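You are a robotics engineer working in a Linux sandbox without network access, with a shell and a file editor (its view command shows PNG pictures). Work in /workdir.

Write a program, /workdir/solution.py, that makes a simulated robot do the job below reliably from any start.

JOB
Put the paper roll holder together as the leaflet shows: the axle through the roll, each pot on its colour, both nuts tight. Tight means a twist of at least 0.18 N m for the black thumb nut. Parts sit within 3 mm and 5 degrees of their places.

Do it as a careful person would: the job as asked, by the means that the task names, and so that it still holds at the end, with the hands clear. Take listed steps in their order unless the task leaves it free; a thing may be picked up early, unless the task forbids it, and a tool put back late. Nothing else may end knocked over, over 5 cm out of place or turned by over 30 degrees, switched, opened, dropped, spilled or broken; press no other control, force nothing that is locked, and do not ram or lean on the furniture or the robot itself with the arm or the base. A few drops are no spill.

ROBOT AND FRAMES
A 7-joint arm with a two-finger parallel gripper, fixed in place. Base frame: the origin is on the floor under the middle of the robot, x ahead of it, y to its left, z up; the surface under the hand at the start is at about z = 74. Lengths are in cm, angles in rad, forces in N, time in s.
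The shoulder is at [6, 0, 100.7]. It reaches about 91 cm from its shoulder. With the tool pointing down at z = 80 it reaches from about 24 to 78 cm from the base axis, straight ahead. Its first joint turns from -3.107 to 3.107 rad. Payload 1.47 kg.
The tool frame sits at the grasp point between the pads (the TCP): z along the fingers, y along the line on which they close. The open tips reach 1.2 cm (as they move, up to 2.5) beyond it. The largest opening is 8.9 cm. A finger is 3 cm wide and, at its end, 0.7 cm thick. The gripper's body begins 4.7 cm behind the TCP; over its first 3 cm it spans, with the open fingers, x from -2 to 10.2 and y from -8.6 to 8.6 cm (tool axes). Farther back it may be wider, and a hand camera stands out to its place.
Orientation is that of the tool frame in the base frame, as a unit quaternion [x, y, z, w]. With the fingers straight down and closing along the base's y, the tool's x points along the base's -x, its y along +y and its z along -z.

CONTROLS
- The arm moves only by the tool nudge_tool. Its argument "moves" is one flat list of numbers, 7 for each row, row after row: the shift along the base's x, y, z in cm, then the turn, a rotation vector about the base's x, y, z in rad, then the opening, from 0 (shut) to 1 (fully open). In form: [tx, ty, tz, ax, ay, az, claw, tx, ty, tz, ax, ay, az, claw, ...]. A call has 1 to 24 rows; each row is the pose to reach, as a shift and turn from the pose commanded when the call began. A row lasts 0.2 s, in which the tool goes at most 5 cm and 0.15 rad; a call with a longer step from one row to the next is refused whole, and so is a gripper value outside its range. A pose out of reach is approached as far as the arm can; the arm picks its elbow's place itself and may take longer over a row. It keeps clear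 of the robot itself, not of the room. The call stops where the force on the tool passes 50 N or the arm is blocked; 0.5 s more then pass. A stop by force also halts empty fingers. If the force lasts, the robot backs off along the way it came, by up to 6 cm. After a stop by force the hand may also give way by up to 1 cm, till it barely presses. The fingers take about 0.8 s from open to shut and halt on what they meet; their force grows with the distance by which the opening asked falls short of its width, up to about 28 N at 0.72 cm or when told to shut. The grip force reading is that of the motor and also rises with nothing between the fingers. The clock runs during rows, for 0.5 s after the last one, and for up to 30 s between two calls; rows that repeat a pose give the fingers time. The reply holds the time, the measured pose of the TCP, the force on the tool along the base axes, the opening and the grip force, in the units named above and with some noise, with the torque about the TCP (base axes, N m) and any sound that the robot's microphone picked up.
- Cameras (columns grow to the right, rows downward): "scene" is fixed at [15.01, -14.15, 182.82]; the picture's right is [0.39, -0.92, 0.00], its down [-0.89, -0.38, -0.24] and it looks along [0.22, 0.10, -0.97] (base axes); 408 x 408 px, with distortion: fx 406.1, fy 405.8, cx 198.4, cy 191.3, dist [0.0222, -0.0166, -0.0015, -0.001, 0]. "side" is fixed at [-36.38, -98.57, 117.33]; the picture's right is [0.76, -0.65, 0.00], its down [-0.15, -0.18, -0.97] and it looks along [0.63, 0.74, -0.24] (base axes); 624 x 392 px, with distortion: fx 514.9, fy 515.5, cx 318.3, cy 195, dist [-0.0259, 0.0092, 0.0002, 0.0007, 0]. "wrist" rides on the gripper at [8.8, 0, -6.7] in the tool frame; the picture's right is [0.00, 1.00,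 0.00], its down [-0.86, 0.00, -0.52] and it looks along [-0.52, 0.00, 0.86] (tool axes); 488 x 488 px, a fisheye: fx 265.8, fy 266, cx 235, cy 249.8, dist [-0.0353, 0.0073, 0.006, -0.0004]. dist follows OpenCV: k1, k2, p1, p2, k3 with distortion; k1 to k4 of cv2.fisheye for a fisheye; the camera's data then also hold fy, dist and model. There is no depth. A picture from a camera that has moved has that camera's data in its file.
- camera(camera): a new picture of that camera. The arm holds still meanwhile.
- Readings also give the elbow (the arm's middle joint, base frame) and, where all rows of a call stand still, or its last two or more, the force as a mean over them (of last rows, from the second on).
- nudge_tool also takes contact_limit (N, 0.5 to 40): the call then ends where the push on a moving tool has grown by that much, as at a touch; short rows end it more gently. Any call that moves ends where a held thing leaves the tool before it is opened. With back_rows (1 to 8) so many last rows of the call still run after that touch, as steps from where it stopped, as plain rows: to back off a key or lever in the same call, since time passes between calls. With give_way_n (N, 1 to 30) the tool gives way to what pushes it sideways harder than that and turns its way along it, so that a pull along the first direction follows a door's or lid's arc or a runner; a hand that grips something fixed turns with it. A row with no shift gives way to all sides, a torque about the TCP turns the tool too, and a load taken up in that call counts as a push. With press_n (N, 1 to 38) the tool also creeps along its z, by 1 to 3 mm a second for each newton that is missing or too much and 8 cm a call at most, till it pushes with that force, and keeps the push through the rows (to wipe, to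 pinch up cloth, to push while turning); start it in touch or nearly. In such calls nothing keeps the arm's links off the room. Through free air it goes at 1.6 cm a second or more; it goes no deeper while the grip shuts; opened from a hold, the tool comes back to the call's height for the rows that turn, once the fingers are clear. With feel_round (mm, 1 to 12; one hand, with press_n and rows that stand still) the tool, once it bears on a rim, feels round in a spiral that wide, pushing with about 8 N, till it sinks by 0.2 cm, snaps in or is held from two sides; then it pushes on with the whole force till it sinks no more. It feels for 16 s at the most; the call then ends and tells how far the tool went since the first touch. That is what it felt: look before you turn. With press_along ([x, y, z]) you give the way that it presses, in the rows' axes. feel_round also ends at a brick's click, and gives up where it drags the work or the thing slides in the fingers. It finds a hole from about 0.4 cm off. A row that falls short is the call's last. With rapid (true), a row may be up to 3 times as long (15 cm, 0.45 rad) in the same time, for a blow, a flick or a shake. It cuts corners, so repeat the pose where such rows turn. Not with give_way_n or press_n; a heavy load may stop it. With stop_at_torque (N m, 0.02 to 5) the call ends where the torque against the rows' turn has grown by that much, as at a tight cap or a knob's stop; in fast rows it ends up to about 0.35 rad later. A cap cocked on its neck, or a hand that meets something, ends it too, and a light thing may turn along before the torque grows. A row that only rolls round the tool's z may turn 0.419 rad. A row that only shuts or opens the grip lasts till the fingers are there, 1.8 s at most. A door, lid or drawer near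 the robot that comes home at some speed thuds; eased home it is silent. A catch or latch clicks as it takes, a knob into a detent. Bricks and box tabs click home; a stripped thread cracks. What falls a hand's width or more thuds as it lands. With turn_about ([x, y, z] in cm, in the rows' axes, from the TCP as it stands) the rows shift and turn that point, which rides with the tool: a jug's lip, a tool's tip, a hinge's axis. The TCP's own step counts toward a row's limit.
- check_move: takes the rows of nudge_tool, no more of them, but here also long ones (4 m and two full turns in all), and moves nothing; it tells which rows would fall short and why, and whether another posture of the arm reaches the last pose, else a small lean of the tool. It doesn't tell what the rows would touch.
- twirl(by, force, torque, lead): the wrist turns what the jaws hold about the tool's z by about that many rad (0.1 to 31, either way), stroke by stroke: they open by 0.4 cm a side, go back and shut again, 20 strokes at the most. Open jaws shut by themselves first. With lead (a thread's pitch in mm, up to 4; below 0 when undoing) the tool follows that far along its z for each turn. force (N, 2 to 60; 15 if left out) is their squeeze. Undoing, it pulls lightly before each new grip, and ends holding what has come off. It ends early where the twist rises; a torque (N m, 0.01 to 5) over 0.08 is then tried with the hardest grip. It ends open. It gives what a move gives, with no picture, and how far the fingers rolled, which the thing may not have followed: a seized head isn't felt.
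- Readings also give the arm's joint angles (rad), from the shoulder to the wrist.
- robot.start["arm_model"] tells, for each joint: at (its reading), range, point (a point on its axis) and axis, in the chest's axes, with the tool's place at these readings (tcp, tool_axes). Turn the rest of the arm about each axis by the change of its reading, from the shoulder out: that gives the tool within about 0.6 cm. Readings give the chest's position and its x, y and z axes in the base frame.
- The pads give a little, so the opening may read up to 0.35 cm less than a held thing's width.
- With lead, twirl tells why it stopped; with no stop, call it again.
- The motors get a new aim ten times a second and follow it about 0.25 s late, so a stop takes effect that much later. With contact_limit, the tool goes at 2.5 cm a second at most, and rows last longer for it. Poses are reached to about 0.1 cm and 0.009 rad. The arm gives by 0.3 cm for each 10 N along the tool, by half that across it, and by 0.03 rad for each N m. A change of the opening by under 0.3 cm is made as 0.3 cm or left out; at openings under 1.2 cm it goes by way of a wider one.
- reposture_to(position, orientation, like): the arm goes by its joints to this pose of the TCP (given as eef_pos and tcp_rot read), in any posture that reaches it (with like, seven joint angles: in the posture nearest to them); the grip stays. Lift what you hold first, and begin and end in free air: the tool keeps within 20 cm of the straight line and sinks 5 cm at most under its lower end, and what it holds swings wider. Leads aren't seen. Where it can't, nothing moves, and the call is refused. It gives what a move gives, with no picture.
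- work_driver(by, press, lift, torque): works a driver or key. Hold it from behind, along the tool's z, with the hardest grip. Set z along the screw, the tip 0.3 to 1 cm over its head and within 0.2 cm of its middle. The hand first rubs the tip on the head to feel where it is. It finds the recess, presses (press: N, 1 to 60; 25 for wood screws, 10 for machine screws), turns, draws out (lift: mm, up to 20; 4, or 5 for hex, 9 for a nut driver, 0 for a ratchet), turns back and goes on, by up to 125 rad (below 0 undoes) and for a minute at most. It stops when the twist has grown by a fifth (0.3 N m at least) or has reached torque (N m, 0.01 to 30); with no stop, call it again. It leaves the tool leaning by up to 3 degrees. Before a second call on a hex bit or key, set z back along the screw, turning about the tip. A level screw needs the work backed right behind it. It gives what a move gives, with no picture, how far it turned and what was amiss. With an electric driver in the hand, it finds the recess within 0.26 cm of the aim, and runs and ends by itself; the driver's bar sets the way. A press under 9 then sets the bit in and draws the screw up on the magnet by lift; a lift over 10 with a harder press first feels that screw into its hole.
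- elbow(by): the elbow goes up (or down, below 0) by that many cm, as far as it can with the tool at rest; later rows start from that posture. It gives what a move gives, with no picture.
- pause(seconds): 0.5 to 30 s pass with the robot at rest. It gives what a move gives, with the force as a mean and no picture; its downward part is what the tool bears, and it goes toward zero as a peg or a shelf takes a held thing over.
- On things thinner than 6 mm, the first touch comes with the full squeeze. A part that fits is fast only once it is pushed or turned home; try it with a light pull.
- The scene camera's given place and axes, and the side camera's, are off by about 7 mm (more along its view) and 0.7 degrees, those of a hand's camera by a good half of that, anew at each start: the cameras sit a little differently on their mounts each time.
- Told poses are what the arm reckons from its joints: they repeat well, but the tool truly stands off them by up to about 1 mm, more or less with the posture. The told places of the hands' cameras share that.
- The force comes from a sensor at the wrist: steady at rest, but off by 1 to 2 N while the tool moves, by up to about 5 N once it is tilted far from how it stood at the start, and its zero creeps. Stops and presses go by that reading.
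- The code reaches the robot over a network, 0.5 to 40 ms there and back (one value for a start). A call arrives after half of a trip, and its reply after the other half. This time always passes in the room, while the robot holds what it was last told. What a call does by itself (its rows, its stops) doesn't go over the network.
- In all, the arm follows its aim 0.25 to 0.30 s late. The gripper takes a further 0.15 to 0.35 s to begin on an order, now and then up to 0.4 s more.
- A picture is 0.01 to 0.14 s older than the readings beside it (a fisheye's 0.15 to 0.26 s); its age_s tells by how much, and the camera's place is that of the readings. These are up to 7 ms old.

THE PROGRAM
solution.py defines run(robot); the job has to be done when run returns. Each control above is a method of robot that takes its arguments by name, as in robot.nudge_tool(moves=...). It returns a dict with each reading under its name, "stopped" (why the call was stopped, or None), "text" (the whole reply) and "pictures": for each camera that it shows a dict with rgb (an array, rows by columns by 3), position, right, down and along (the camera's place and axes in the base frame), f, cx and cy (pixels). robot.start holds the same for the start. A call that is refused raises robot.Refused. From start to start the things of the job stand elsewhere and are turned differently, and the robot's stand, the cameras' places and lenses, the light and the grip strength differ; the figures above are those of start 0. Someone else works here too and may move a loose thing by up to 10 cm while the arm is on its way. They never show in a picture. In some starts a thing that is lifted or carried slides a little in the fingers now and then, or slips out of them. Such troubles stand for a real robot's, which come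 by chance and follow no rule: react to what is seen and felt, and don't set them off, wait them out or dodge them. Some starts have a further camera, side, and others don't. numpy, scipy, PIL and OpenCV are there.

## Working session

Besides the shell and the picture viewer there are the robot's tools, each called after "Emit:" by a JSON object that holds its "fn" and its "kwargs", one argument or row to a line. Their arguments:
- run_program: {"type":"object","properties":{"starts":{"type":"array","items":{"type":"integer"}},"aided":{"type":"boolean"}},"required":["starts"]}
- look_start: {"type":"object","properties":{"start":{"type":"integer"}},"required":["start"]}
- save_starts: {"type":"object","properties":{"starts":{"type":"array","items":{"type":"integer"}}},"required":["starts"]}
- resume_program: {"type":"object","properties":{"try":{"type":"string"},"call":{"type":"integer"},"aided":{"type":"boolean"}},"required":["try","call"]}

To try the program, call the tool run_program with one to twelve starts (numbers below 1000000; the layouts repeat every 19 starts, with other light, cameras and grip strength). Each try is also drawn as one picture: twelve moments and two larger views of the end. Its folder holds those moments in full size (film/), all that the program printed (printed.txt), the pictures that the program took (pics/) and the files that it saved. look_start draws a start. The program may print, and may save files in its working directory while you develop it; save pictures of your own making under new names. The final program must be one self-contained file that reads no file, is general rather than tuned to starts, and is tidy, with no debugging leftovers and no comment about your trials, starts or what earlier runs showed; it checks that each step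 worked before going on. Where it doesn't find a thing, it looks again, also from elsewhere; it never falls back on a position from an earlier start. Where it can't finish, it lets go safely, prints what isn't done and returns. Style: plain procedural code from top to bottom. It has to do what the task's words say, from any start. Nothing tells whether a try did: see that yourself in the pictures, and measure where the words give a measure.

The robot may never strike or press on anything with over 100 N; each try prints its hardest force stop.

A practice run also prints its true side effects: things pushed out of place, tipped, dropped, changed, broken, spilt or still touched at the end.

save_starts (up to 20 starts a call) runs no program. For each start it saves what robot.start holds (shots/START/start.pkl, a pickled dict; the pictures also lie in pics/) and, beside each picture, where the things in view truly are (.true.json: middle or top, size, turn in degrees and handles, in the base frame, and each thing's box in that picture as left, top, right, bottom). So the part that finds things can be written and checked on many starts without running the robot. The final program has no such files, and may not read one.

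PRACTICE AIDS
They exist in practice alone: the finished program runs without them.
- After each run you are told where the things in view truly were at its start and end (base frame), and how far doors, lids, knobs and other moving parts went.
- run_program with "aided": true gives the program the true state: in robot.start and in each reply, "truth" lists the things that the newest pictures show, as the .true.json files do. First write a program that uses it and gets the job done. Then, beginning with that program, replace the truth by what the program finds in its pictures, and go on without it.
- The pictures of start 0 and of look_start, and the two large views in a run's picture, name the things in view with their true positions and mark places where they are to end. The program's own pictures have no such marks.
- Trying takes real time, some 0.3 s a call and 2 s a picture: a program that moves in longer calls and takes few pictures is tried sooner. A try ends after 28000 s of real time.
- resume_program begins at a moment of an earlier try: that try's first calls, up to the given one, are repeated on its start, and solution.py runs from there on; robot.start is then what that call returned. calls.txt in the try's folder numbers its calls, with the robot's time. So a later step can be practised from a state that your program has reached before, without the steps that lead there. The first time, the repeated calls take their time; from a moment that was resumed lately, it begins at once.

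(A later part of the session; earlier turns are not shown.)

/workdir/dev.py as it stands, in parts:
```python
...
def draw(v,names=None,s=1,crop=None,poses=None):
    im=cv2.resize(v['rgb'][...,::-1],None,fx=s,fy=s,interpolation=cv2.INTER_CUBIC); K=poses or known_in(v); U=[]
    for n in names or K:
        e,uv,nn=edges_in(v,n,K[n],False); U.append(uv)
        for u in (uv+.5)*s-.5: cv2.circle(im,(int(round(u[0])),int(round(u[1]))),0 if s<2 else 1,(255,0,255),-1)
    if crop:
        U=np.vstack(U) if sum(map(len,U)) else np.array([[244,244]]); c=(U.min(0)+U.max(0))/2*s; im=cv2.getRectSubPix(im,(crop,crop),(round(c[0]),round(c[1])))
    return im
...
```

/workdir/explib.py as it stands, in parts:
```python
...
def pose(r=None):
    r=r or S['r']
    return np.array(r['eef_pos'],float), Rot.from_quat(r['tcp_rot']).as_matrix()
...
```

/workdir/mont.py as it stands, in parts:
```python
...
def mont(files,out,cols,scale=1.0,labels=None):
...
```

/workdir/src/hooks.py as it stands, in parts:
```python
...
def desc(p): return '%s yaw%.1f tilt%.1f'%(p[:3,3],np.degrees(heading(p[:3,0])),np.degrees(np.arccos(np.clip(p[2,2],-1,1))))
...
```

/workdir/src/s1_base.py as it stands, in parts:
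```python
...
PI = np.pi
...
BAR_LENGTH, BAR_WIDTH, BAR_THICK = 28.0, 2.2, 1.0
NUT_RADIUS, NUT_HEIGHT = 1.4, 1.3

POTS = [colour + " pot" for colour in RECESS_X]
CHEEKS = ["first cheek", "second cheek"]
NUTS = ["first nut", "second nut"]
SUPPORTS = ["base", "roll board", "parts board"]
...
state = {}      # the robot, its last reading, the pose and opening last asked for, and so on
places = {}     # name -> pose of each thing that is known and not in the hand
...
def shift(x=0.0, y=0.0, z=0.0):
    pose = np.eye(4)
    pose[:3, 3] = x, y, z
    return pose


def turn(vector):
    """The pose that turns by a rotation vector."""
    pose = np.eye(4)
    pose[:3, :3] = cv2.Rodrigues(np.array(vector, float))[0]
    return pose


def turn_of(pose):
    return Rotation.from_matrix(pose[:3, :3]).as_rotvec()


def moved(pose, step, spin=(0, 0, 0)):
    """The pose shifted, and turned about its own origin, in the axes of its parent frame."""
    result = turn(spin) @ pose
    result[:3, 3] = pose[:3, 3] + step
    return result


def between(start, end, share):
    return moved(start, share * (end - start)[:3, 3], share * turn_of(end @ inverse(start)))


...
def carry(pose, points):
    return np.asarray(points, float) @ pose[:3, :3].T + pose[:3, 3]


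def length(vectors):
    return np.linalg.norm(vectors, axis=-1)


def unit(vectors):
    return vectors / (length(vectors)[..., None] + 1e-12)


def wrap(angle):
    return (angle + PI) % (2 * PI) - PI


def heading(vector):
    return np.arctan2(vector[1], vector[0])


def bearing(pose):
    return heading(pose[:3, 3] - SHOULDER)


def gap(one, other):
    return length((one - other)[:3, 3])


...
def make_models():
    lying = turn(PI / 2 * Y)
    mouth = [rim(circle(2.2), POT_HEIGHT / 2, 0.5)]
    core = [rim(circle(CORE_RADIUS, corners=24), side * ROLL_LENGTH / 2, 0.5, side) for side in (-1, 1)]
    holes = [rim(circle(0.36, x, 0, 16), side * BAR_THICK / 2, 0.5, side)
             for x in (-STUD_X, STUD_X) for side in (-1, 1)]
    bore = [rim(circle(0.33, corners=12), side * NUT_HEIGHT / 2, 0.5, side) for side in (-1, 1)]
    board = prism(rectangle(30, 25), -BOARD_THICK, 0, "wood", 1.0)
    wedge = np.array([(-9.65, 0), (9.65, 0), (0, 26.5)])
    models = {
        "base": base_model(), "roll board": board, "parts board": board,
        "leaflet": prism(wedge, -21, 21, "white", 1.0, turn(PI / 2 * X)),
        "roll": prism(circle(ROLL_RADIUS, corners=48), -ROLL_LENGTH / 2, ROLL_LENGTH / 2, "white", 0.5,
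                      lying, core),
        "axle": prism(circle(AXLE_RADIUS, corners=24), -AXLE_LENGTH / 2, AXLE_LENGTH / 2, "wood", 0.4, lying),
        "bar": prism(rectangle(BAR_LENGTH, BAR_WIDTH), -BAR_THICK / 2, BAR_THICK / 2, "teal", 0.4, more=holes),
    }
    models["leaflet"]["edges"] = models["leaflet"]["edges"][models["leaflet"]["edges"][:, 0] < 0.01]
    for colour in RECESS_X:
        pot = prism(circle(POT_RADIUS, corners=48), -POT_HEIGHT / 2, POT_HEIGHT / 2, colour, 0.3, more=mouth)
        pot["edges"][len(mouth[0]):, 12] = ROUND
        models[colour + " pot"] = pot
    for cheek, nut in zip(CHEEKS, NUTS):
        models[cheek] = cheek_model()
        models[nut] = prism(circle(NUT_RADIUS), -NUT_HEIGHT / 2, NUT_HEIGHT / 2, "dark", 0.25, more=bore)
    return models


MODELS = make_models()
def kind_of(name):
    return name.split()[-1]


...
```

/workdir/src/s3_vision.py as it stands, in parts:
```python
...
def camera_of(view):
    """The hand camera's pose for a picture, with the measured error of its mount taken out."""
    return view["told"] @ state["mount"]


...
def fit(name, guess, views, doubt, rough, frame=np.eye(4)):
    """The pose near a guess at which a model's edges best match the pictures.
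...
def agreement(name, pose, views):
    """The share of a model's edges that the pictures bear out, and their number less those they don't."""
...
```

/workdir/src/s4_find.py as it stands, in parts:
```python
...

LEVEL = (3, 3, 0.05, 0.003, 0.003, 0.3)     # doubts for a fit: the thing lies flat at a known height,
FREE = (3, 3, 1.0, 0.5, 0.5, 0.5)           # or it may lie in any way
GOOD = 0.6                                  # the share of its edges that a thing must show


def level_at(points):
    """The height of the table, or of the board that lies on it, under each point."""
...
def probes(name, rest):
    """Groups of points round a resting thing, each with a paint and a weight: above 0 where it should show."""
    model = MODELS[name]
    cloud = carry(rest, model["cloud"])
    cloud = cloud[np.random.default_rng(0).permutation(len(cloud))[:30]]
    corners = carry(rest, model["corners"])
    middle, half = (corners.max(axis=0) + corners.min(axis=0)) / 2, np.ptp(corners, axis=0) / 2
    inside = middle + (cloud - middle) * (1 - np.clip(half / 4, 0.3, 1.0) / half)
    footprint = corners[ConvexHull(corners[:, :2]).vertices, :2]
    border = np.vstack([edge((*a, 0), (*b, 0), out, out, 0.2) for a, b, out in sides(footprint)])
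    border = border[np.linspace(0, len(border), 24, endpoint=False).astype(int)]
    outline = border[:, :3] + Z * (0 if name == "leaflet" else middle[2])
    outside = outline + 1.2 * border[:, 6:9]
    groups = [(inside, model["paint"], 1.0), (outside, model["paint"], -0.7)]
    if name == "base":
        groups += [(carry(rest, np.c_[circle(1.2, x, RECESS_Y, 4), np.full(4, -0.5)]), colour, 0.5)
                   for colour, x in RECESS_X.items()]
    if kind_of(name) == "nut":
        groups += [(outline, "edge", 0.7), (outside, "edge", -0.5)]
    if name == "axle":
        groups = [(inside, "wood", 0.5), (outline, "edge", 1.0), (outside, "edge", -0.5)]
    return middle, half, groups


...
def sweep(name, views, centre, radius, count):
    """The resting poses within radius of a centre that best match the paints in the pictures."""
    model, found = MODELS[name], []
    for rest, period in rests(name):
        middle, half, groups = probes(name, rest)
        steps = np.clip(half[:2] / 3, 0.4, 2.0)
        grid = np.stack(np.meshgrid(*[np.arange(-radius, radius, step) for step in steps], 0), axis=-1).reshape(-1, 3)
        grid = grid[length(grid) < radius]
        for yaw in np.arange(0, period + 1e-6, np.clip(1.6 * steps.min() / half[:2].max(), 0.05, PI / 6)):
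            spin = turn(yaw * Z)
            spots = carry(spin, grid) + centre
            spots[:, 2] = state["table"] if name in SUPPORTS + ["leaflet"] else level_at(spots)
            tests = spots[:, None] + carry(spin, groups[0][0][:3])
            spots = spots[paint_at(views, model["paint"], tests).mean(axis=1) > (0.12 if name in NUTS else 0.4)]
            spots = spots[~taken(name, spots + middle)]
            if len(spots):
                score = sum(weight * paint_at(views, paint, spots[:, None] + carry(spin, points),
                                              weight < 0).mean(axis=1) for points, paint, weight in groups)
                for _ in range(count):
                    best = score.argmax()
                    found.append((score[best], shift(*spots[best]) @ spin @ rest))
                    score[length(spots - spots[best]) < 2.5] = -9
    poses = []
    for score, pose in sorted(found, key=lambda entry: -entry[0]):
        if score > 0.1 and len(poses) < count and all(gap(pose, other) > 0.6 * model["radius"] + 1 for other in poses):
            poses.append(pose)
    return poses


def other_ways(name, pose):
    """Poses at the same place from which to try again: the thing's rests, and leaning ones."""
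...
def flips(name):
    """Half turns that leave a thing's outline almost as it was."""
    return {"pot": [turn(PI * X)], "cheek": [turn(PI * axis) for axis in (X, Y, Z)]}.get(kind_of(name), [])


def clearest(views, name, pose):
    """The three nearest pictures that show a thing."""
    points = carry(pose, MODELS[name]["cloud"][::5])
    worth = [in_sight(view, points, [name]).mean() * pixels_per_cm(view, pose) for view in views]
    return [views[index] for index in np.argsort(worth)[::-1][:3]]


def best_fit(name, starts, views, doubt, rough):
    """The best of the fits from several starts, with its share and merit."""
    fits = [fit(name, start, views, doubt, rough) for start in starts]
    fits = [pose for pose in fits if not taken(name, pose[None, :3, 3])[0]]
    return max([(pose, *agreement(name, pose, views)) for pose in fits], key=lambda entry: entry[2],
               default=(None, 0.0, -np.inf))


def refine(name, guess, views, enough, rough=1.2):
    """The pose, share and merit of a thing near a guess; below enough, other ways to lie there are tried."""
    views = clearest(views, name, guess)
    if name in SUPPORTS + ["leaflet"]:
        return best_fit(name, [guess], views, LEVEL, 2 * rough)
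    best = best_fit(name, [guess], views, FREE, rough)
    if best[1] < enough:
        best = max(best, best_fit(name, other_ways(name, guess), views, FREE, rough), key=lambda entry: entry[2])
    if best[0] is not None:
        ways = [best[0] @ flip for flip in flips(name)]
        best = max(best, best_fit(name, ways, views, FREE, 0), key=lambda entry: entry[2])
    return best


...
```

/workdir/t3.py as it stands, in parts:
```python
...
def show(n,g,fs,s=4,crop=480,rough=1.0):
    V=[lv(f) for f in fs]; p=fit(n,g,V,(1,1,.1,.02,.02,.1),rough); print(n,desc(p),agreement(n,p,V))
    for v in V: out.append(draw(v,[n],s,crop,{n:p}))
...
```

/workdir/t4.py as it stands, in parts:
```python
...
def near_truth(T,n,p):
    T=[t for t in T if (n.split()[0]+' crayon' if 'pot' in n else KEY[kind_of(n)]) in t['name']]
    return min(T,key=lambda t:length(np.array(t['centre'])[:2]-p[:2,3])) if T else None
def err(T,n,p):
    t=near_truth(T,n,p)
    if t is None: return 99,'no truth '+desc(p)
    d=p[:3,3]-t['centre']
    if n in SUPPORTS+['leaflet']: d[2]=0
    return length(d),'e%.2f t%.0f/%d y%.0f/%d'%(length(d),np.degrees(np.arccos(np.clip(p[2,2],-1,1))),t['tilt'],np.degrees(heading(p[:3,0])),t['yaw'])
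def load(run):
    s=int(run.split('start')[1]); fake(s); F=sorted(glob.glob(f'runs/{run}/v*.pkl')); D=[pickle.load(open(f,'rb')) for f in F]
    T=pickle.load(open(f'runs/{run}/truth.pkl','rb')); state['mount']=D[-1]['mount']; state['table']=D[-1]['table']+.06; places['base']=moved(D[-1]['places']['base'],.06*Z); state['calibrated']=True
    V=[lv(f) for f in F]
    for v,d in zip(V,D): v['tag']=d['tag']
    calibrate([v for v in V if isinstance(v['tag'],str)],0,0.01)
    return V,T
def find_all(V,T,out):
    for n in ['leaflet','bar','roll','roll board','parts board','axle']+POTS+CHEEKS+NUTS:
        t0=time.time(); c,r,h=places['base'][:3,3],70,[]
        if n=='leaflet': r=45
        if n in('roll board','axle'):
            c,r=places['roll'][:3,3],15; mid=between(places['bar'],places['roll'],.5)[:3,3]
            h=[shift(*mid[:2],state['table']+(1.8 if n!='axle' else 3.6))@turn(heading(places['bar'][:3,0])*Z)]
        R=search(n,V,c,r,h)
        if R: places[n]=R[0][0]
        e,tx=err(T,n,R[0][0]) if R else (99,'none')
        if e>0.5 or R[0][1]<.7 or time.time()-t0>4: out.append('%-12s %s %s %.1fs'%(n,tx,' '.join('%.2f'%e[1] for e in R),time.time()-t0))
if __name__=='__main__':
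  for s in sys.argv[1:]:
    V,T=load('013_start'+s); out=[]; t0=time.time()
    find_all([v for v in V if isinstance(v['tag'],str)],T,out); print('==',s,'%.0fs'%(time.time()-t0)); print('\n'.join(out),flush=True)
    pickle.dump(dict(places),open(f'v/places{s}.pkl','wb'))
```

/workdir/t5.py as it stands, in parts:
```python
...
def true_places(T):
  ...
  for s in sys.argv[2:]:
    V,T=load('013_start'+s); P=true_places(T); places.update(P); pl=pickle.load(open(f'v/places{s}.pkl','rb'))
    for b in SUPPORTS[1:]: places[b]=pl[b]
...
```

View /workdir/v/a.png

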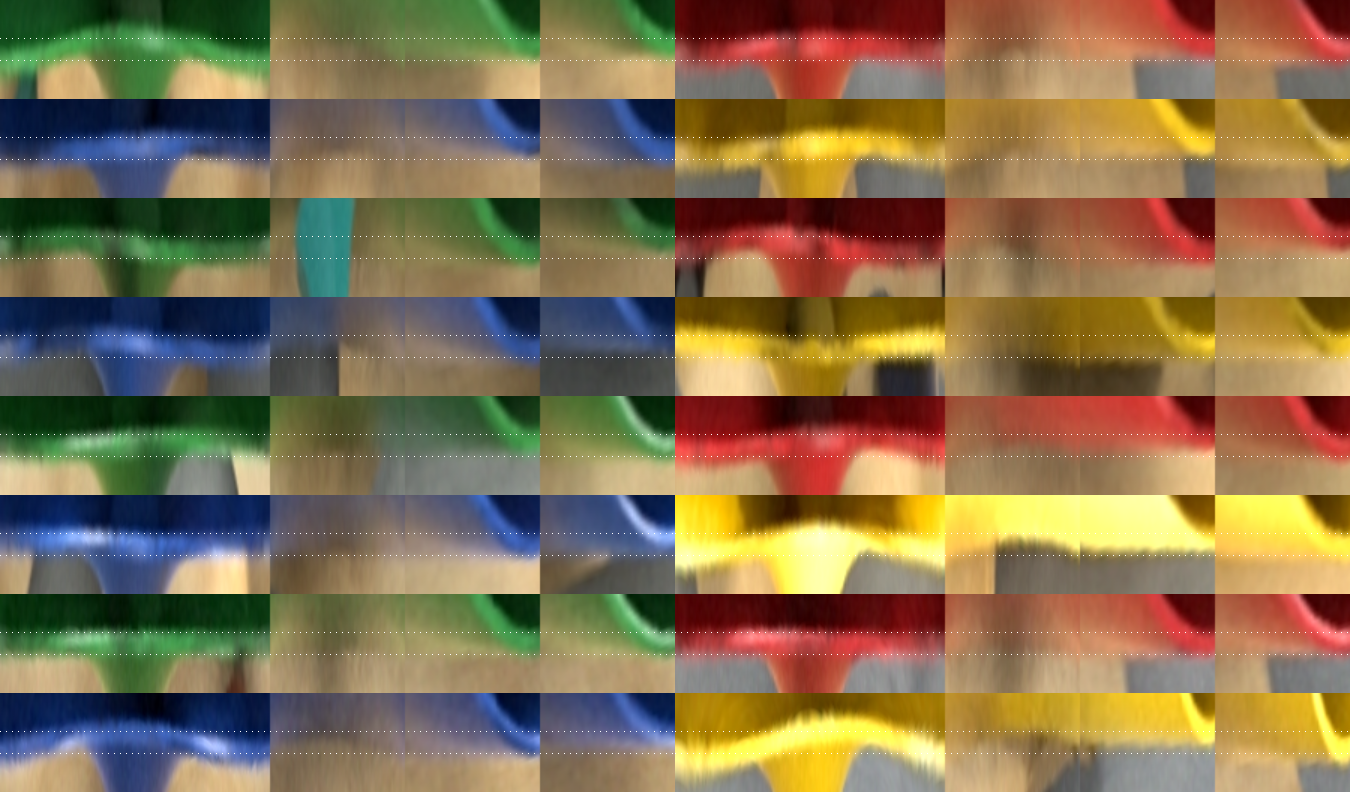

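```bash
cd /workdir; cat > t7.py <<'E'
from t5 import *
for s in sys.argv[1:]:
    V,T=load('013_start'+s); P=true_places(T); out=[]
    tb=near_truth(T,'base',places['base'])
    print(s,'mount',state['mount'][:3,3],turn_of(state['mount'])*1000,'base',places['base'][:3,3]-tb['centre'])
    for n,p in P.items():
        t=near_truth(T,n,p)
        if kind_of(n) not in('pot','cheek','nut') or 1<t['tilt']<179: continue
        vs=[v for v in V if not isinstance(v['tag'],str) and length(np.array(v['tag'][1])-p[:3,3])<.2]
        if 'nut' in n: p[2,3]=76.45 if p[2,3]>76 else 74.65
        if 'cheek' in n: p=max([p,p@turn(PI*Z)],key=lambda q:agreement(n,fit(n,q,vs,LEVEL,.5),vs)[1])
        o='   %-12s'%n
        for v in vs:
            f=fit(n,p,[v],(1,1,.001,.001,.001,.1),0.6); d=(f-p)[:3,3]; h=unit((camera_of(v)[:3,3]-p[:3,3])*(1,1,0))
            o+=' | h%4.0f along %5.2f across %5.2f sh %.2f'%(np.degrees(wrap(heading(h)-bearing(p))),d@h,d@np.cross(Z,h),agreement(n,f,[v])[0])
        f=fit(n,p,vs,(1,1,1,.001,.001,.1),0.6); print(o,'| both',(f-p)[:3,3])
E
python3 t7.py 22 33 27 36
```

```text
22 mount [-0.08 -0.36  0.24] [-0.62 -3.29 -3.72] base [0.01 0.08 0.22]
   first cheek  | h -31 along -0.14 across  0.12 sh 0.69 | h  89 along -0.40 across -0.06 sh 0.36 | both [0.1  0.06 0.14]
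   second cheek | h -37 along -0.16 across  0.14 sh 0.68 | h  82 along -0.38 across -0.08 sh 0.35 | both [0.1  0.08 0.14]
   green pot    | h-116 along -0.20 across  0.02 sh 0.88 | h 123 along -0.06 across -0.08 sh 0.58 | both [0.1  0.03 0.1 ]
   red pot      | h 134 along -0.08 across -0.04 sh 0.82 | h-105 along -0.14 across -0.03 sh 0.90 | both [0.04 0.04 0.11]
   blue pot     | h  88 along -0.05 across -0.05 sh 0.69 | h -32 along -0.14 across  0.08 sh 0.65 | both [0.07 0.06 0.13]
   yellow pot   | h 128 along -0.08 across -0.06 sh 0.77 | h-112 along -0.23 across  0.01 sh 0.88 | both [0.07 0.04 0.18]
   second nut   | h-110 along -0.17 across  0.03 sh 0.74 | h 130 along -0.03 across -0.13 sh 0.83 | both [0.12 0.03 0.06]
33 mount [-0.04 -0.02 -0.24] [-3.27 -2.05  4.7 ] base [-0.02  0.03  0.19]
   first cheek  | h 163 along -0.30 across  0.06 sh 0.39 | h  43 along -0.08 across  0.05 sh 0.87 | both [-0.02  0.06  0.07]
   second cheek | h 156 along -0.31 across  0.02 sh 0.39 | h  35 along -0.40 across  0.04 sh 0.64 | both [-0.02  0.05  0.06]
   green pot    | h 138 along -0.01 across -0.00 sh 0.54 | h-103 along -0.15 across -0.07 sh 0.81 | both [0.01 0.08 0.11]
   red pot      | h 146 along -0.01 across  0.01 sh 0.83 | h -94 along -0.13 across -0.02 sh 0.89 | both [0.01 0.04 0.1 ]
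   blue pot     | h  39 along -0.13 across  0.06 sh 0.64 | h 159 along  0.01 across -0.00 sh 0.63 | both [-0.05  0.06  0.09]
   yellow pot   | h-107 along -0.22 across -0.11 sh 0.89 | h 164 along -0.08 across -0.01 sh 0.87 | both [-0.04  0.11  0.12]
   second nut   | h-100 along  0.02 across -0.02 sh 0.81 | h 141 along -0.10 across  0.08 sh 0.81 | both [-0.08 -0.03  0.07]
27 mount [ 0.41 -0.47 -0.18] [0.93 0.38 1.36] base [0.07 0.1  0.18]
   first cheek  | h 109 along -0.30 across -0.01 sh 0.41 | h-132 along -0.13 across -0.12 sh 0.78 | both [0.02 0.14 0.05]
   second cheek | h-135 along -0.09 across -0.15 sh 0.76 | h 106 along -0.32 across  0.06 sh 0.32 | both [-0.03  0.13  0.08]
   green pot    | h 127 along -0.05 across -0.05 sh 0.57 | h-114 along -0.18 across -0.05 sh 0.87 | both [0.08 0.08 0.06]
   red pot      | h-113 along -0.11 across -0.08 sh 0.88 | h 127 along -0.06 across  0.04 sh 0.63 | both [-0.02  0.06  0.09]
   blue pot     | h 112 along  0.02 across  0.01 sh 0.69 | h-129 along -0.11 across -0.09 sh 0.80 | both [0.   0.1  0.05]
   yellow pot   | h-117 along -0.14 across -0.04 sh 0.97 | h 124 along -0.05 across -0.01 sh 0.64 | both [0.03 0.06 0.1 ]
36 mount [0.2  0.03 0.39] [ -0.32  -0.38 -10.14] base [-0.04  0.06  0.16]
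   first cheek  | h-117 along -0.09 across  0.00 sh 0.75 | h 123 along -0.35 across -0.04 sh 0.47 | both [ 0.01  0.07 -0.  ]
   second cheek | h 119 along -0.38 across -0.01 sh 0.51 | h-122 along -0.06 across -0.01 sh 0.70 | both [0.   0.02 0.01]
   green pot    | h-113 along -0.14 across  0.01 sh 0.81 | h 127 along -0.06 across -0.06 sh 0.20 | both [ 0.02  0.19 -0.09]
   blue pot     | h-124 along -0.09 across -0.01 sh 0.81 | h 115 along -0.03 across -0.06 sh 0.64 | both [0.01 0.07 0.01]
   yellow pot   | h 124 along -0.12 across -0.04 sh 0.77 | h-116 along -0.05 across  0.06 sh 0.88 | both [0.07 0.   0.07]
   first nut    | h 130 along -0.02 across -0.04 sh 0.64 | h-110 along  0.05 across -0.04 sh 0.66 | both [-0.02  0.04 -0.11]
```

```bash
cd /workdir; python3 - <<'E'
p='src/s1_base.py'; s=open(p).read()
s=s.replace('''    models["leaflet"]["edges"] = models["leaflet"]["edges"][models["leaflet"]["edges"][:, 0] < 0.01]
''','''    front = models["leaflet"]["edges"][models["leaflet"]["edges"][:, 0] < 0.01]
    models["leaflet"].update(edges=front, cloud=front[:, :3])
''')
open(p,'w').write(s)
p='src/s4_find.py'; s=open(p).read()
s=s.replace('''    outline = border[:, :3] + Z * (0 if name == "leaflet" else middle[2])
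    outside = outline + 1.2 * border[:, 6:9]
''','''    outline = border[:, :3] + Z * middle[2]
    outside = outline + 1.2 * border[:, 6:9]
    if name == "leaflet":
        inside, outside = [cloud + (cloud - cloud.mean(axis=0)) * share for share in (-0.1, 0.15)]
''')
s=s.replace('''LEVEL = (3, 3, 0.05, 0.003, 0.003, 0.3)     # doubts for a fit: the thing lies flat at a known height,
FREE = (3, 3, 1.0, 0.5, 0.5, 0.5)           # or it may lie in any way
GOOD = 0.6                                  # the share of its edges that a thing must show
''','''LEVEL = (3, 3, 0.05, 0.001, 0.001, 0.3)     # doubts for a fit: the thing lies flat at a known height,
FLAT = (3, 3, 0.5, 0.001, 0.001, 0.3)       # at some height,
FREE = (3, 3, 1.0, 0.5, 0.5, 0.5)           # or it may lie in any way
GOOD = 0.6                                  # the share of its edges that a thing must show
''')
a=s.index('def refine'); 
s=s[:a]+'''def settled(name, pose):
    """The pose tipped into the nearest way of lying flat."""
    up = pose[2, :3]
    axis = {"pot": Z, "nut": Z, "roll": X, "axle": X}.get(kind_of(name))
    ups = [X, Y, Z, -X, -Y, -Z] if axis is None else [axis, -axis, unit(up - (up @ axis) * axis)]
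    up = pose[:3, :3] @ max(ups, key=lambda direction: direction @ up)
    return moved(pose, 0, unit(np.cross(up, Z)) * np.arccos(min(up[2], 1)))


def polish(name, starts, views, doubt, rough):
    """The best fit from the starts, tried again flipped and a little aside in case it took one edge for another."""
    best = best_fit(name, starts, views, doubt, rough)
    if best[0] is None:
        return best
    ways = [moved(best[0] @ flip, 0.3 * aside) for flip in [np.eye(4)] + flips(name)
            for aside in (0 * X, X, Y, Z, -X, -Y, -Z)]
    return max(best, best_fit(name, ways, views, doubt, 0), key=lambda entry: entry[2])


def refine(name, guess, views, enough=0.8, rough=1.2):
    """The pose, share and merit of a thing near a guess; with less than enough, other ways to lie are tried."""
    views = clearest(views, name, guess)
    if name in SUPPORTS + ["leaflet"]:
        return best_fit(name, [guess], views, LEVEL, 2 * rough)
    flat = polish(name, [settled(name, guess)], views, FLAT, rough)
    if flat[1] >= enough:
        return flat
    free = polish(name, [guess] + other_ways(name, guess), views, FREE, rough)
    if free[0] is not None:
        flat = max(flat, polish(name, [settled(name, free[0])], views, FLAT, 0), key=lambda entry: entry[2])
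    return free if free[1] > flat[1] + 0.06 and free[2] > flat[2] else flat


def search(name, views, centre, radius, wanted=1):
    """The likeliest poses of a thing within radius of a centre, the best first, each with share and merit."""
    starts = sweep(name, views, centre, radius, wanted + (8 if name in NUTS + ["axle"] else 2))
    found = [refine(name, start, views, 0) for start in starts]
    if sum(share > 0.75 for _, share, _ in found) < wanted:
        found[:wanted + 1] = [refine(name, start, views) for start in starts[:wanted + 1]]
    result = []
    for entry in sorted(found, key=lambda entry: -entry[1]):
        if entry[1] > 0.3 and all(gap(entry[0], other[0]) > 1.5 for other in result):
            result.append(entry)
    return result
'''
open(p,'w').write(s)
E
sed -i 's/+.06; places\[.base.\]=moved(D\[-1\]\[.places.\]\[.base.\],.06\*Z)/; places["base"]=D[-1]["places"]["base"]/' t4.py; grep -n "def load" -A3 t4.py | tail -2 | cut -c1-250
export OMP_NUM_THREADS=1; (python3 t5.py nut,cheek 21 22 24 25 27 30 31 33 36 37 > o1.txt 2>&1 &); python3 t5.py pot 21 22 24 25 27 30 31 33 36 37 > o2.txt; sleep 20; awk '{e=substr($4,2)+0; if (e>0.13 || $7<0.7) print}' o2.txt; echo;  awk '{e=substr($4,2)+0; if (e>0.13 || $7<0.8 ||$3=="nut") print}' o1.txt
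```

```text
14-    T=pickle.load(open(f'runs/{run}/truth.pkl','rb')); state['mount']=D[-1]['mount']; state['table']=D[-1]['table']; places["base"]=D[-1]["places"]["base"]; state['calibrated']=True
15-    V=[lv(f) for f in F]
21 red pot      e0.10 t0/0 y87/62 0.63 [-0.02 -0.05  0.09] 1.6s
22 green pot    e0.11 t0/0 y11/-7 0.67 [0.1  0.03 0.04] 1.7s
22 blue pot     e0.11 t0/0 y6/7 0.56 [0.06 0.06 0.07] 1.6s
22 yellow pot   e0.15 t0/0 y17/14 0.85 [0.07 0.04 0.12] 0.4s
24 green pot    e0.13 t0/0 y29/26 0.67 [-0.11  0.07 -0.01] 1.7s
27 red pot      e0.12 t0/0 y-10/-95 0.67 [ 0.03  0.11 -0.04] 1.7s
27 blue pot     e0.10 t0/0 y-14/-10 0.68 [-0.   0.1  0. ] 1.7s
30 green pot    e0.09 t0/0 y124/117 0.56 [ 0.07  0.04 -0.03] 1.6s
30 yellow pot   e0.14 t25/25 y118/-132 0.81 [ 0.09 -0.    0.1 ] 1.6s
31 blue pot     e0.21 t27/26 y122/151 0.71 [-0.13  0.02  0.16] 1.6s
33 blue pot     e0.40 t180/0 y-3/-173 0.76 [-0.05  0.07 -0.39] 1.6s
33 yellow pot   e0.14 t0/0 y-29/-24 0.78 [-0.05  0.11  0.08] 1.6s
36 green pot    e0.24 t0/0 y176/177 0.59 [ 0.02  0.19 -0.15] 1.6s
36 red pot      e0.16 t90/90 y49/50 0.69 [-0.02  0.07 -0.14] 1.6s
37 green pot    e0.08 t0/0 y-62/-65 0.62 [-0.02  0.07 -0.03] 1.5s

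21 second cheek e0.11 t0/0 y-46/-46 0.75 [-0.07  0.    0.08] 4.1s
21 first nut    e0.03 t0/0 y-74/-73 0.70 [-0.    0.02  0.03] 1.0s
21 second nut   e0.10 t5/0 y105/-78 0.72 [0.06 0.02 0.08] 1.0s
22 first cheek  e0.15 t0/0 y-92/-92 0.90 [0.1  0.06 0.09] 1.0s
22 second cheek e0.16 t0/0 y-92/-92 0.89 [0.1  0.1  0.09] 1.0s
22 first nut    e0.39 t90/59 y95/53 0.45 [ 0.21  0.04 -0.32] 1.0s
22 second nut   e0.14 t0/0 y-44/-46 0.74 [0.12 0.03 0.05] 1.0s
24 first nut    e0.04 t0/0 y-53/-54 0.76 [-0.04 -0.01  0.  ] 1.0s
24 second nut   e0.10 t0/180 y-34/-31 0.79 [-0.09  0.01  0.04] 1.0s
25 second cheek e0.14 t0/0 y-94/-94 0.92 [-0.12  0.05  0.03] 0.8s
25 first nut    e0.15 t0/0 y-7/-21 0.76 [-0.12  0.01  0.08] 1.0s
25 second nut   e0.13 t0/0 y-1/75 0.77 [-0.13 -0.01  0.05] 1.0s
27 first cheek  e0.14 t0/0 y-95/-95 0.93 [ 0.02  0.14 -0.01] 0.8s
27 second cheek e0.14 t0/0 y-95/-95 0.88 [-0.04  0.13  0.02] 1.0s
27 first nut    e0.25 t60/57 y-42/177 0.68 [ 0.13  0.21 -0.06] 1.1s
27 second nut   e0.67 t90/90 y8/76 0.43 [ 0.52 -0.18 -0.39] 1.1s
30 first cheek  e0.05 t0/0 y-52/-52 0.75 [0.03 0.04 0.02] 4.0s
30 first nut    e0.09 t0/0 y-122/150 0.72 [ 0.07 -0.01  0.05] 1.0s
30 second nut   e0.08 t0/180 y24/19 0.76 [0.04 0.03 0.06] 1.0s
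31 first nut    e0.05 t0/0 y5/139 0.78 [-0.    0.02  0.05] 1.0s
31 second nut   e0.08 t86/90 y50/-132 0.74 [0.   0.07 0.05] 1.1s
33 first nut    e0.12 t92/90 y-180/-2 0.73 [-0.11  0.03  0.03] 1.0s
33 second nut   e0.11 t0/0 y-150/-150 0.78 [-0.08 -0.04  0.07] 1.0s
36 first nut    e0.17 t0/0 y63/59 0.74 [-0.03  0.05 -0.16] 1.0s
36 second nut   e0.15 t90/90 y-15/-13 0.53 [-0.01  0.13 -0.08] 1.0s
37 first nut    e0.12 t0/0 y37/48 0.78 [-0.05  0.11  0.01] 1.0s
37 second nut   e0.09 t0/0 y136/135 0.76 [-0.09  0.04 -0.01] 1.0s
```

```bash
cd /workdir; cat > t8.py <<'E'
from t5 import *
ims=[]
for a in sys.argv[1:]:
    s,n=a.split(':'); n=n.replace('_',' ')
    V,T=load('013_start'+s); P=true_places(T); places.update(P); pl=pickle.load(open(f'v/places{s}.pkl','rb'))
    for b in SUPPORTS[1:]: places[b]=pl[b]
    p=P[n]; vs=[v for v in V if not isinstance(v['tag'],str) and length(np.array(v['tag'][1])-p[:3,3])<.2]
    r=refine(n,p,vs); print(a,err(T,n,r[0])[1],r[1:])
    z=2 if 'pot' in n else 4
    ims+=[draw(v,[n],z,240,{n:r[0]}) for v in vs]
mont(ims,'v/a.png',6)
E
python3 t8.py 22:first_nut 27:first_nut 27:second_nut 36:second_nut 31:second_nut 33:first_nut 21:first_nut 24:second_nut 33:blue_pot
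```

```text
22:first_nut e0.07 t61/59 y-81/53 (np.float64(0.6207632781596862), np.float64(25.614491723952938))
27:first_nut e0.25 t61/57 y-41/177 (np.float64(0.6729115543234813), np.float64(33.436733148522194))
27:second_nut e0.21 t90/90 y77/76 (np.float64(0.6481914762988019), np.float64(29.72872144482028))
36:second_nut e0.14 t90/90 y-13/-13 (np.float64(0.5251846846256722), np.float64(11.277702693850841))
31:second_nut e0.08 t86/90 y50/-132 (np.float64(0.7434447505970269), np.float64(44.01671258955403))
33:first_nut e0.09 t87/90 y-0/-2 (np.float64(0.7277430980244687), np.float64(41.939207801694764))
21:first_nut e0.04 t0/0 y-75/-73 (np.float64(0.7045916300470046), np.float64(38.1887445070507))
24:second_nut e0.09 t0/180 y-31/-31 (np.float64(0.7940291022935713), np.float64(50.916307139448534))
33:blue_pot e0.38 t180/0 y-174/-173 (np.float64(0.7473849973970648), np.float64(38.06527966682429))
```

View /workdir/v/a.png

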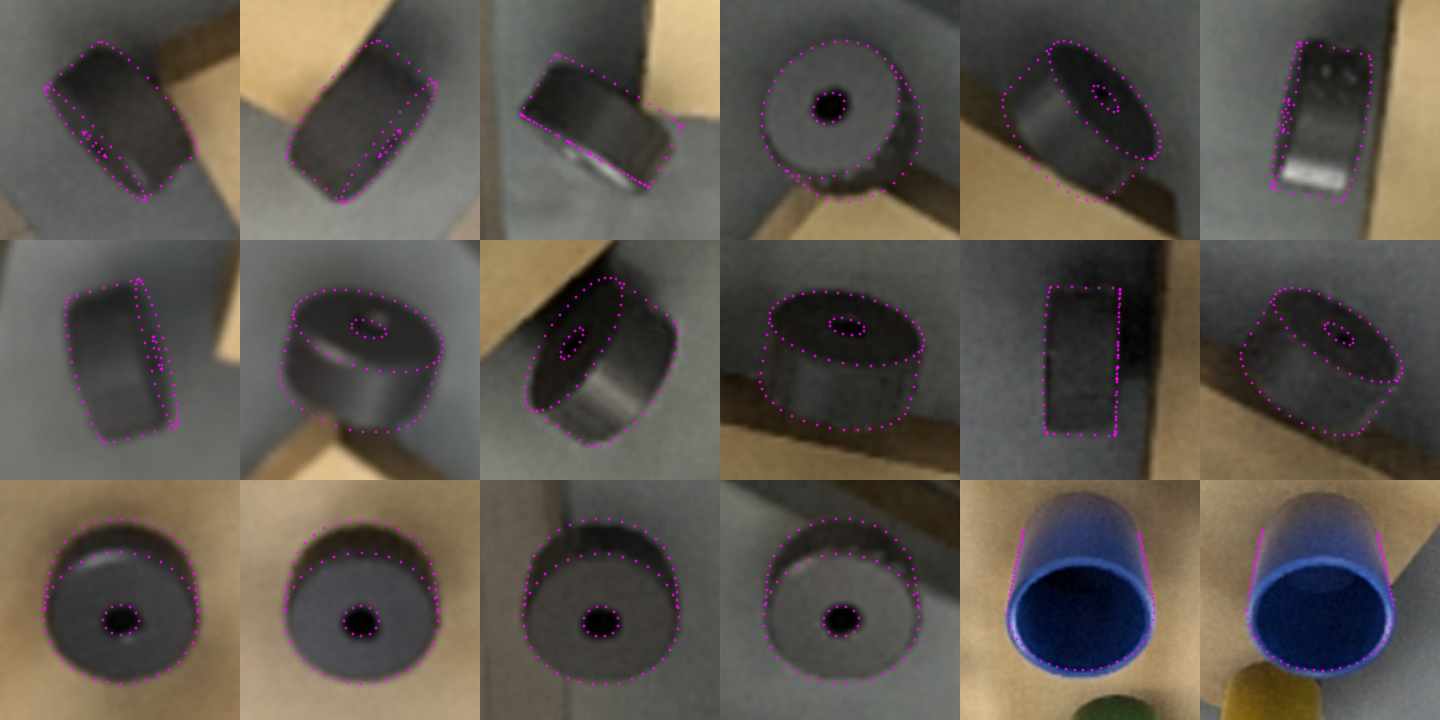

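```bash
cd /workdir; sed -i 's/mouth = \[rim(circle(2.2), POT_HEIGHT/mouth = [rim(circle(2.2, corners=80), POT_HEIGHT/; s/NUT_RADIUS, NUT_HEIGHT = 1.4, 1.3/NUT_RADIUS, NUT_HEIGHT = 1.38, 1.3/' src/s1_base.py
cat >> src/s5_look.py <<'E'


def find_things(views):
    """Enters the boards and the parts that the pictures show."""
    centre = places["base"][:3, 3]
    for names in (["bar"], ["roll"], *[[name] for name in POTS], CHEEKS):
        for name, entry in zip(names, search(names[0], views, centre, 70, len(names))):
            places[name] = entry[0]
E
python3 - <<'E'
s=open('/workdir/t4.py').read()
a=s.index('def find_all'); b=s.index("if __name__")
s=s[:a]+'''def find_all(V,T,out):
    for N in [['leaflet'],['bar'],['roll'],['roll board'],['parts board'],['axle']]+[[p] for p in POTS]+[CHEEKS,NUTS]:
        n=N[0]; t0=time.time(); c,r,h=places['base'][:3,3],70,[]
        if n=='leaflet': r=45
        if n in('roll board','axle'):
            mid=between(places['bar'],places['roll'],.5)[:3,3]
            R=[refine(n,shift(*mid[:2],state['table']+(1.8 if n!='axle' else 3.6))@turn(heading(places['bar'][:3,0])*Z),V,0)]
        else: R=search(n,V,c,r,len(N))
        for k,n in enumerate(N):
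            if len(R)>k: places[n]=R[k][0]
            e,tx=err(T,n,R[k][0]) if len(R)>k else (99,'none')
            if n=='roll board' and e>50: e=0
            if e>0.5 or R[k][1]<.6 or n=='leaflet': out.append('%-12s %s %s %.1fs'%(n,tx,' '.join('%.2f'%e[1] for e in R),time.time()-t0))
'''+s[b:]
s=s.replace("pickle.dump(dict(places)","mont([draw(v) for v in V[1:6]+V[6:7]],f'v/s{s}.png',3); pickle.dump(dict(places)")
open('/workdir/t4.py','w').write(s)
E
export OMP_NUM_THREADS=1; (python3 t4.py 21 22 24 25 27 > o1.txt 2>&1 &) ; python3 t4.py 30 31 33 36 37 > o2.txt 2>&1; sleep 15; cat o1.txt o2.txt
```

```text
== 21 68s
leaflet      none  1.4s
second nut   e1.57 t90/0 y4/-78 0.87 0.60 0.57 0.51 0.40 0.31 29.3s
== 22 66s
leaflet      none  2.0s
axle         e0.54 t0/0 y1/1 0.71 0.3s
== 24 67s
leaflet      e0.14 t0/0 y0/-90 0.60 1.4s
green pot    e1.05 t158/0 y179/26 0.79 6.9s
== 25 54s
leaflet      e0.12 t0/0 y2/-88 0.64 1.3s
first nut    e77.39 t90/0 y10/-21 0.87 0.82 0.48 0.43 0.41 0.38 21.3s
== 27 67s
leaflet      e0.30 t0/0 y-3/-93 0.72 1.9s
== 30 66s
leaflet      no truth [56.67 69.53 73.92] yaw57.8 tilt0.0 0.33 1.5s
green pot    e1.47 t153/0 y-133/117 0.69 5.9s
second nut   e24.58 t90/180 y139/19 0.88 0.75 0.67 0.53 0.53 0.42 0.35 0.34 0.33 0.32 25.0s
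== 31 62s
leaflet      none  1.5s
first nut    e87.64 t90/90 y79/-132 0.86 0.77 0.58 0.55 0.52 0.50 0.43 0.36 0.35 0.33 20.5s
== 33 62s
leaflet      e0.23 t0/0 y0/-90 0.69 1.4s
== 36 76s
leaflet      none  1.7s
axle         e0.24 t0/0 y51/51 0.58 0.4s
yellow pot   e0.64 t0/0 y2/73 0.65 5.8s
green pot    e0.51 t0/0 y-9/177 0.48 3.0s
blue pot     e0.89 t180/0 y-7/16 0.52 0.33 5.6s
== 37 64s
leaflet      none  1.3s
bar          e0.67 t13/0 y40/41 0.80 8.4s
axle         e0.70 t0/0 y41/41 0.70 0.4s
```

```bash
cd /workdir; cat > t9.py <<'E'
from t4 import *
ims=[]
for s in sys.argv[1:]:
    V,T=load('013_start'+s); V=[v for v in V if isinstance(v['tag'],str)]
    R=sweep('leaflet',V,places['base'][:3,3],45,3); print([desc(r) for r in R])
    v=V[3]; ims.append(draw(v,['leaflet'],1,None,{'leaflet':R[0]})[:400]); ims.append(cv2.cvtColor((v['paints']['white'][:400]*255).astype(np.uint8),cv2.COLOR_GRAY2BGR))
mont(ims,'v/a.png',4,0.75)
E
python3 t9.py 21 22 31 36
```

```text
['[46.44 53.9  73.96] yaw-124.3 tilt0.0', '[57.77 75.99 73.96] yaw78.6 tilt0.0', '[71.03 54.77 73.96] yaw-54.4 tilt0.0']
['[61.34 10.97 73.97] yaw174.6 tilt0.0', '[52.69 31.42 73.97] yaw-133.0 tilt0.0', '[84.54 13.49 73.97] yaw52.4 tilt0.0']
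['[41.96 56.18 73.94] yaw-124.3 tilt0.0', '[51.31 81.64 73.94] yaw78.6 tilt0.0', '[16.48 62.74 73.94] yaw-89.3 tilt0.0']
['[46.44 54.77 73.9 ] yaw-124.3 tilt0.0', '[58.11 75.44 73.9 ] yaw87.3 tilt0.0', '[ 5.25 52.34 73.9 ] yaw-28.2 tilt0.0']
```

View /workdir/v/a.png

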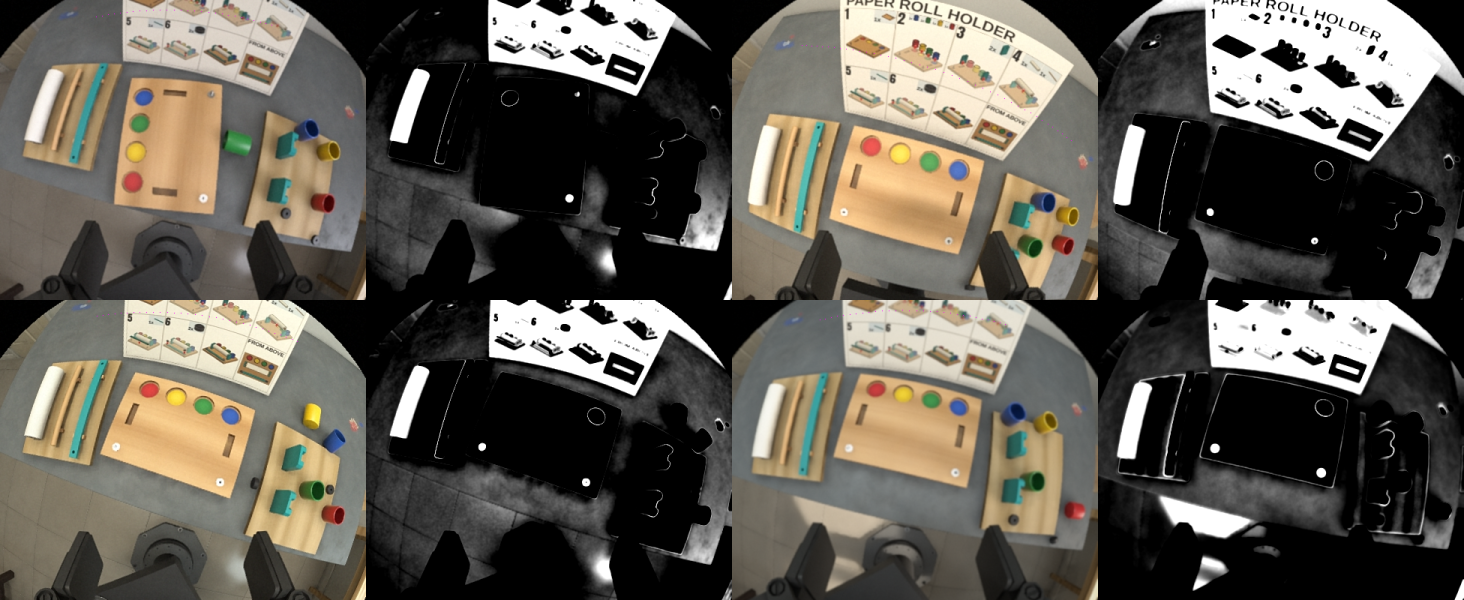

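```bash
cd /workdir; python3 - <<'E'
p='src/s4_find.py'; s=open(p).read()
s=s.replace('''            spin = turn(yaw * Z)
            spots =''','''            if name == "leaflet" and np.cos(yaw - bearing(shift(*centre))) < 0.6:
                continue
            spin = turn(yaw * Z)
            spots =''')
s=s.replace('''def search(name''','''def afloat(name, pose):
    """How far a thing is above whatever it could lie on."""
    points = carry(pose, MODELS[name]["cloud"])
    return (points[:, 2] - level_at(points)).min()


def search(name''')
s=s.replace('''    result = []
    for entry in sorted(found, key=lambda entry: -entry[1]):
        if entry[1] > 0.3 and all(gap(entry[0], other[0]) > 1.5 for other in result):
            result.append(entry)
    return result''','''    found = [(share - 0.3 * (name in NUTS and abs(afloat(name, pose)) > 0.4), pose)
             for pose, share, _ in found if share > 0.35]
    poses = []
    for _, pose in sorted(found, key=lambda entry: -entry[0]):
        if all(gap(pose, other) > 1.5 for other in poses):
            poses.append(pose)
    return poses''')
s=s.replace('''the best first, each with share and merit."""''','''the best first."""''')
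open(p,'w').write(s)
s=open('/workdir/t4.py').read()
s=s.replace("else: R=search(n,V,c,r,len(N))","else: R=[(p,agreement(n,p,clearest(V,n,p))[0]) for p in search(n,V,c,r,len(N))]")
s=s.replace("if e>0.5 or R[k][1]<.6 or n=='leaflet':","if n=='second nut': out.append('   '+' '.join('%s %.2f/%.1f'%(q[0][:3,3].round(0),q[1],err(T,n,q[0])[0]) for q in R[:6]))\n            if e>0.5 and n[-3:]!='pot' or e>1.5 or n=='leaflet':")
s=s.replace("['axle']]+[[p] for p in POTS]+[CHEEKS,NUTS]","['axle']]+[[p] for p in POTS]+[CHEEKS,NUTS]")
open('/workdir/t4.py','w').write(s)
E
export OMP_NUM_THREADS=1; (python3 t4.py 21 22 24 25 27 > o1.txt 2>&1 &) ; python3 t4.py 30 31 33 36 37 > o2.txt 2>&1; sleep 15; cat o1.txt o2.txt
```

```text
== 21 64s
leaflet      e0.25 t0/0 y44/-46 0.61 0.3s
   [48. 15. 76.] 0.87/0.1 [49. 56. 75.] 0.57/40.6 [51. 54. 75.] 0.51/38.4 [53.  3. 78.] 0.60/1.6
second nut   e40.60 t57/0 y152/-73 0.87 0.57 0.51 0.60 27.3s
== 22 66s
leaflet      none  0.6s
axle         e0.54 t0/0 y1/1 0.71 0.3s
   [ 29. -19.  77.] 0.89/0.2 [ 26. -11.  75.] 0.79/0.2 [58. -3. 76.] 0.66/33.6 [105.  12.  75.] 0.54/82.5 [59.  7. 75.] 0.33/37.8 [59.  3. 75.] 0.31/35.7
== 24 69s
leaflet      e0.14 t0/0 y0/-90 0.60 0.5s
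   [ 37. -34.  77.] 0.93/0.1 [ 28. -37.  75.] 0.92/0.2 [113.   6.  75.] 0.69/86.0 [112.  10.  76.] 0.58/87.2 [ 21. -10.  76.] 0.35/27.6
== 25 58s
leaflet      e0.12 t0/0 y2/-88 0.69 0.5s
first nut    e77.39 t90/0 y10/-21 0.87 0.82 0.43 0.37 0.38 0.58 22.7s
   [112.  10.  75.] 0.87/77.4 [ 50. -36.  76.] 0.82/0.2 [ 65. -33.  76.] 0.43/14.6 [ 65. -52.  75.] 0.37/21.5 [ 40. -70.  75.] 0.38/22.8 [ 60. -36.  75.] 0.58/10.1
== 27 65s
leaflet      e0.30 t0/0 y-3/-93 0.69 0.6s
   [ 31. -10.  75.] 0.79/0.1 [ 29. -33.  75.] 0.77/0.3 [10. 29. 75.] 0.53/44.5 [-2. 23. 75.] 0.46/46.8 [ 30. -31.  77.] 0.43/2.3 [64. 26. 76.] 0.36/49.6
== 30 68s
leaflet      none  0.5s
   [55.  3. 77.] 0.88/0.3 [77. -9. 75.] 0.75/24.6 [53. -4. 75.] 0.53/1.1 [14. 23. 76.] 0.53/45.2 [-1.  2. 76.] 0.67/54.7 [10. 45. 75.] 0.42/61.2
second nut   e24.58 t90/180 y139/19 0.88 0.75 0.53 0.53 0.67 0.42 26.0s
== 31 65s
leaflet      no truth [50.08 70.77 73.95] yaw46.2 tilt0.0 0.54 0.5s
   [63. 18. 76.] 0.91/0.1 [42. 31. 75.] 0.77/0.2 [-12.  26.  76.] 0.52/54.3 [-4. -0. 75.] 0.50/55.4 [14. 57. 76.] 0.31/38.7 [-1.  1. 76.] 0.62/51.8
== 33 66s
leaflet      e0.23 t0/0 y0/-90 0.69 0.5s
   [ 33. -33.  76.] 0.91/0.0 [ 42. -25.  75.] 0.83/0.1 [ -2. -15.  75.] 0.48/39.4 [ 45. -71.  75.] 0.54/40.0
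== 36 80s
leaflet      no truth [54.86 65.45 73.94] yaw44.8 tilt0.0 0.65 0.6s
   [47. 14. 76.] 0.86/0.1 [57. -1. 75.] 0.65/0.2 [57. 48. 75.] 0.41/35.0 [56. 46. 77.] 0.38/33.3
== 37 61s
leaflet      e0.41 t0/0 y45/-45 0.55 0.4s
bar          e0.67 t13/0 y40/41 0.80 9.1s
axle         e0.70 t0/0 y41/41 0.70 0.3s
   [45.  9. 76.] 0.88/0.1 [40. 11. 77.] 0.86/0.3 [18. -8. 75.] 0.59/29.0 [49. 49. 75.] 0.44/38.6 [-1.  1. 76.] 0.43/42.8
```

```bash
cd /workdir; cat > t9.py <<'E'
from t4 import *
ims=[]
for s in sys.argv[1:]:
    V,T=load('013_start'+s); V=[v for v in V if isinstance(v['tag'],str)]
    R=sweep('leaflet',V,places['base'][:3,3],45,3); print([desc(r) for r in R],[t['centre'] for t in T if 'leaflet' in t['name']])
    r=refine('leaflet',R[0],V); print(r[1:],r[0] is not None and desc(r[0]))
    for v in clearest(V,'leaflet',R[0]): ims.append(draw(v,['leaflet'],1,None,{'leaflet':R[0]})[:400])
    ims.append(cv2.cvtColor((v['paints']['white'][:400]*255).astype(np.uint8),cv2.COLOR_GRAY2BGR))
mont(ims,'v/a.png',4,0.75)
E
python3 t9.py 22 30
```

```text
['[73.76 10.54 73.97] yaw8.7 tilt0.0'] [[70.2, 10.1, 87.3]]
(np.float64(0.2758173294048423), np.float64(-48.77114776664415)) [73.6  10.35 73.95] yaw8.9 tilt0.0
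['[54.29 64.59 73.93] yaw34.9 tilt0.0', '[30.61 54.59 73.93] yaw104.8 tilt0.0'] []
(np.float64(0.30142332702036306), np.float64(-35.50982484213323)) [54.31 63.46 73.92] yaw35.5 tilt0.0
```

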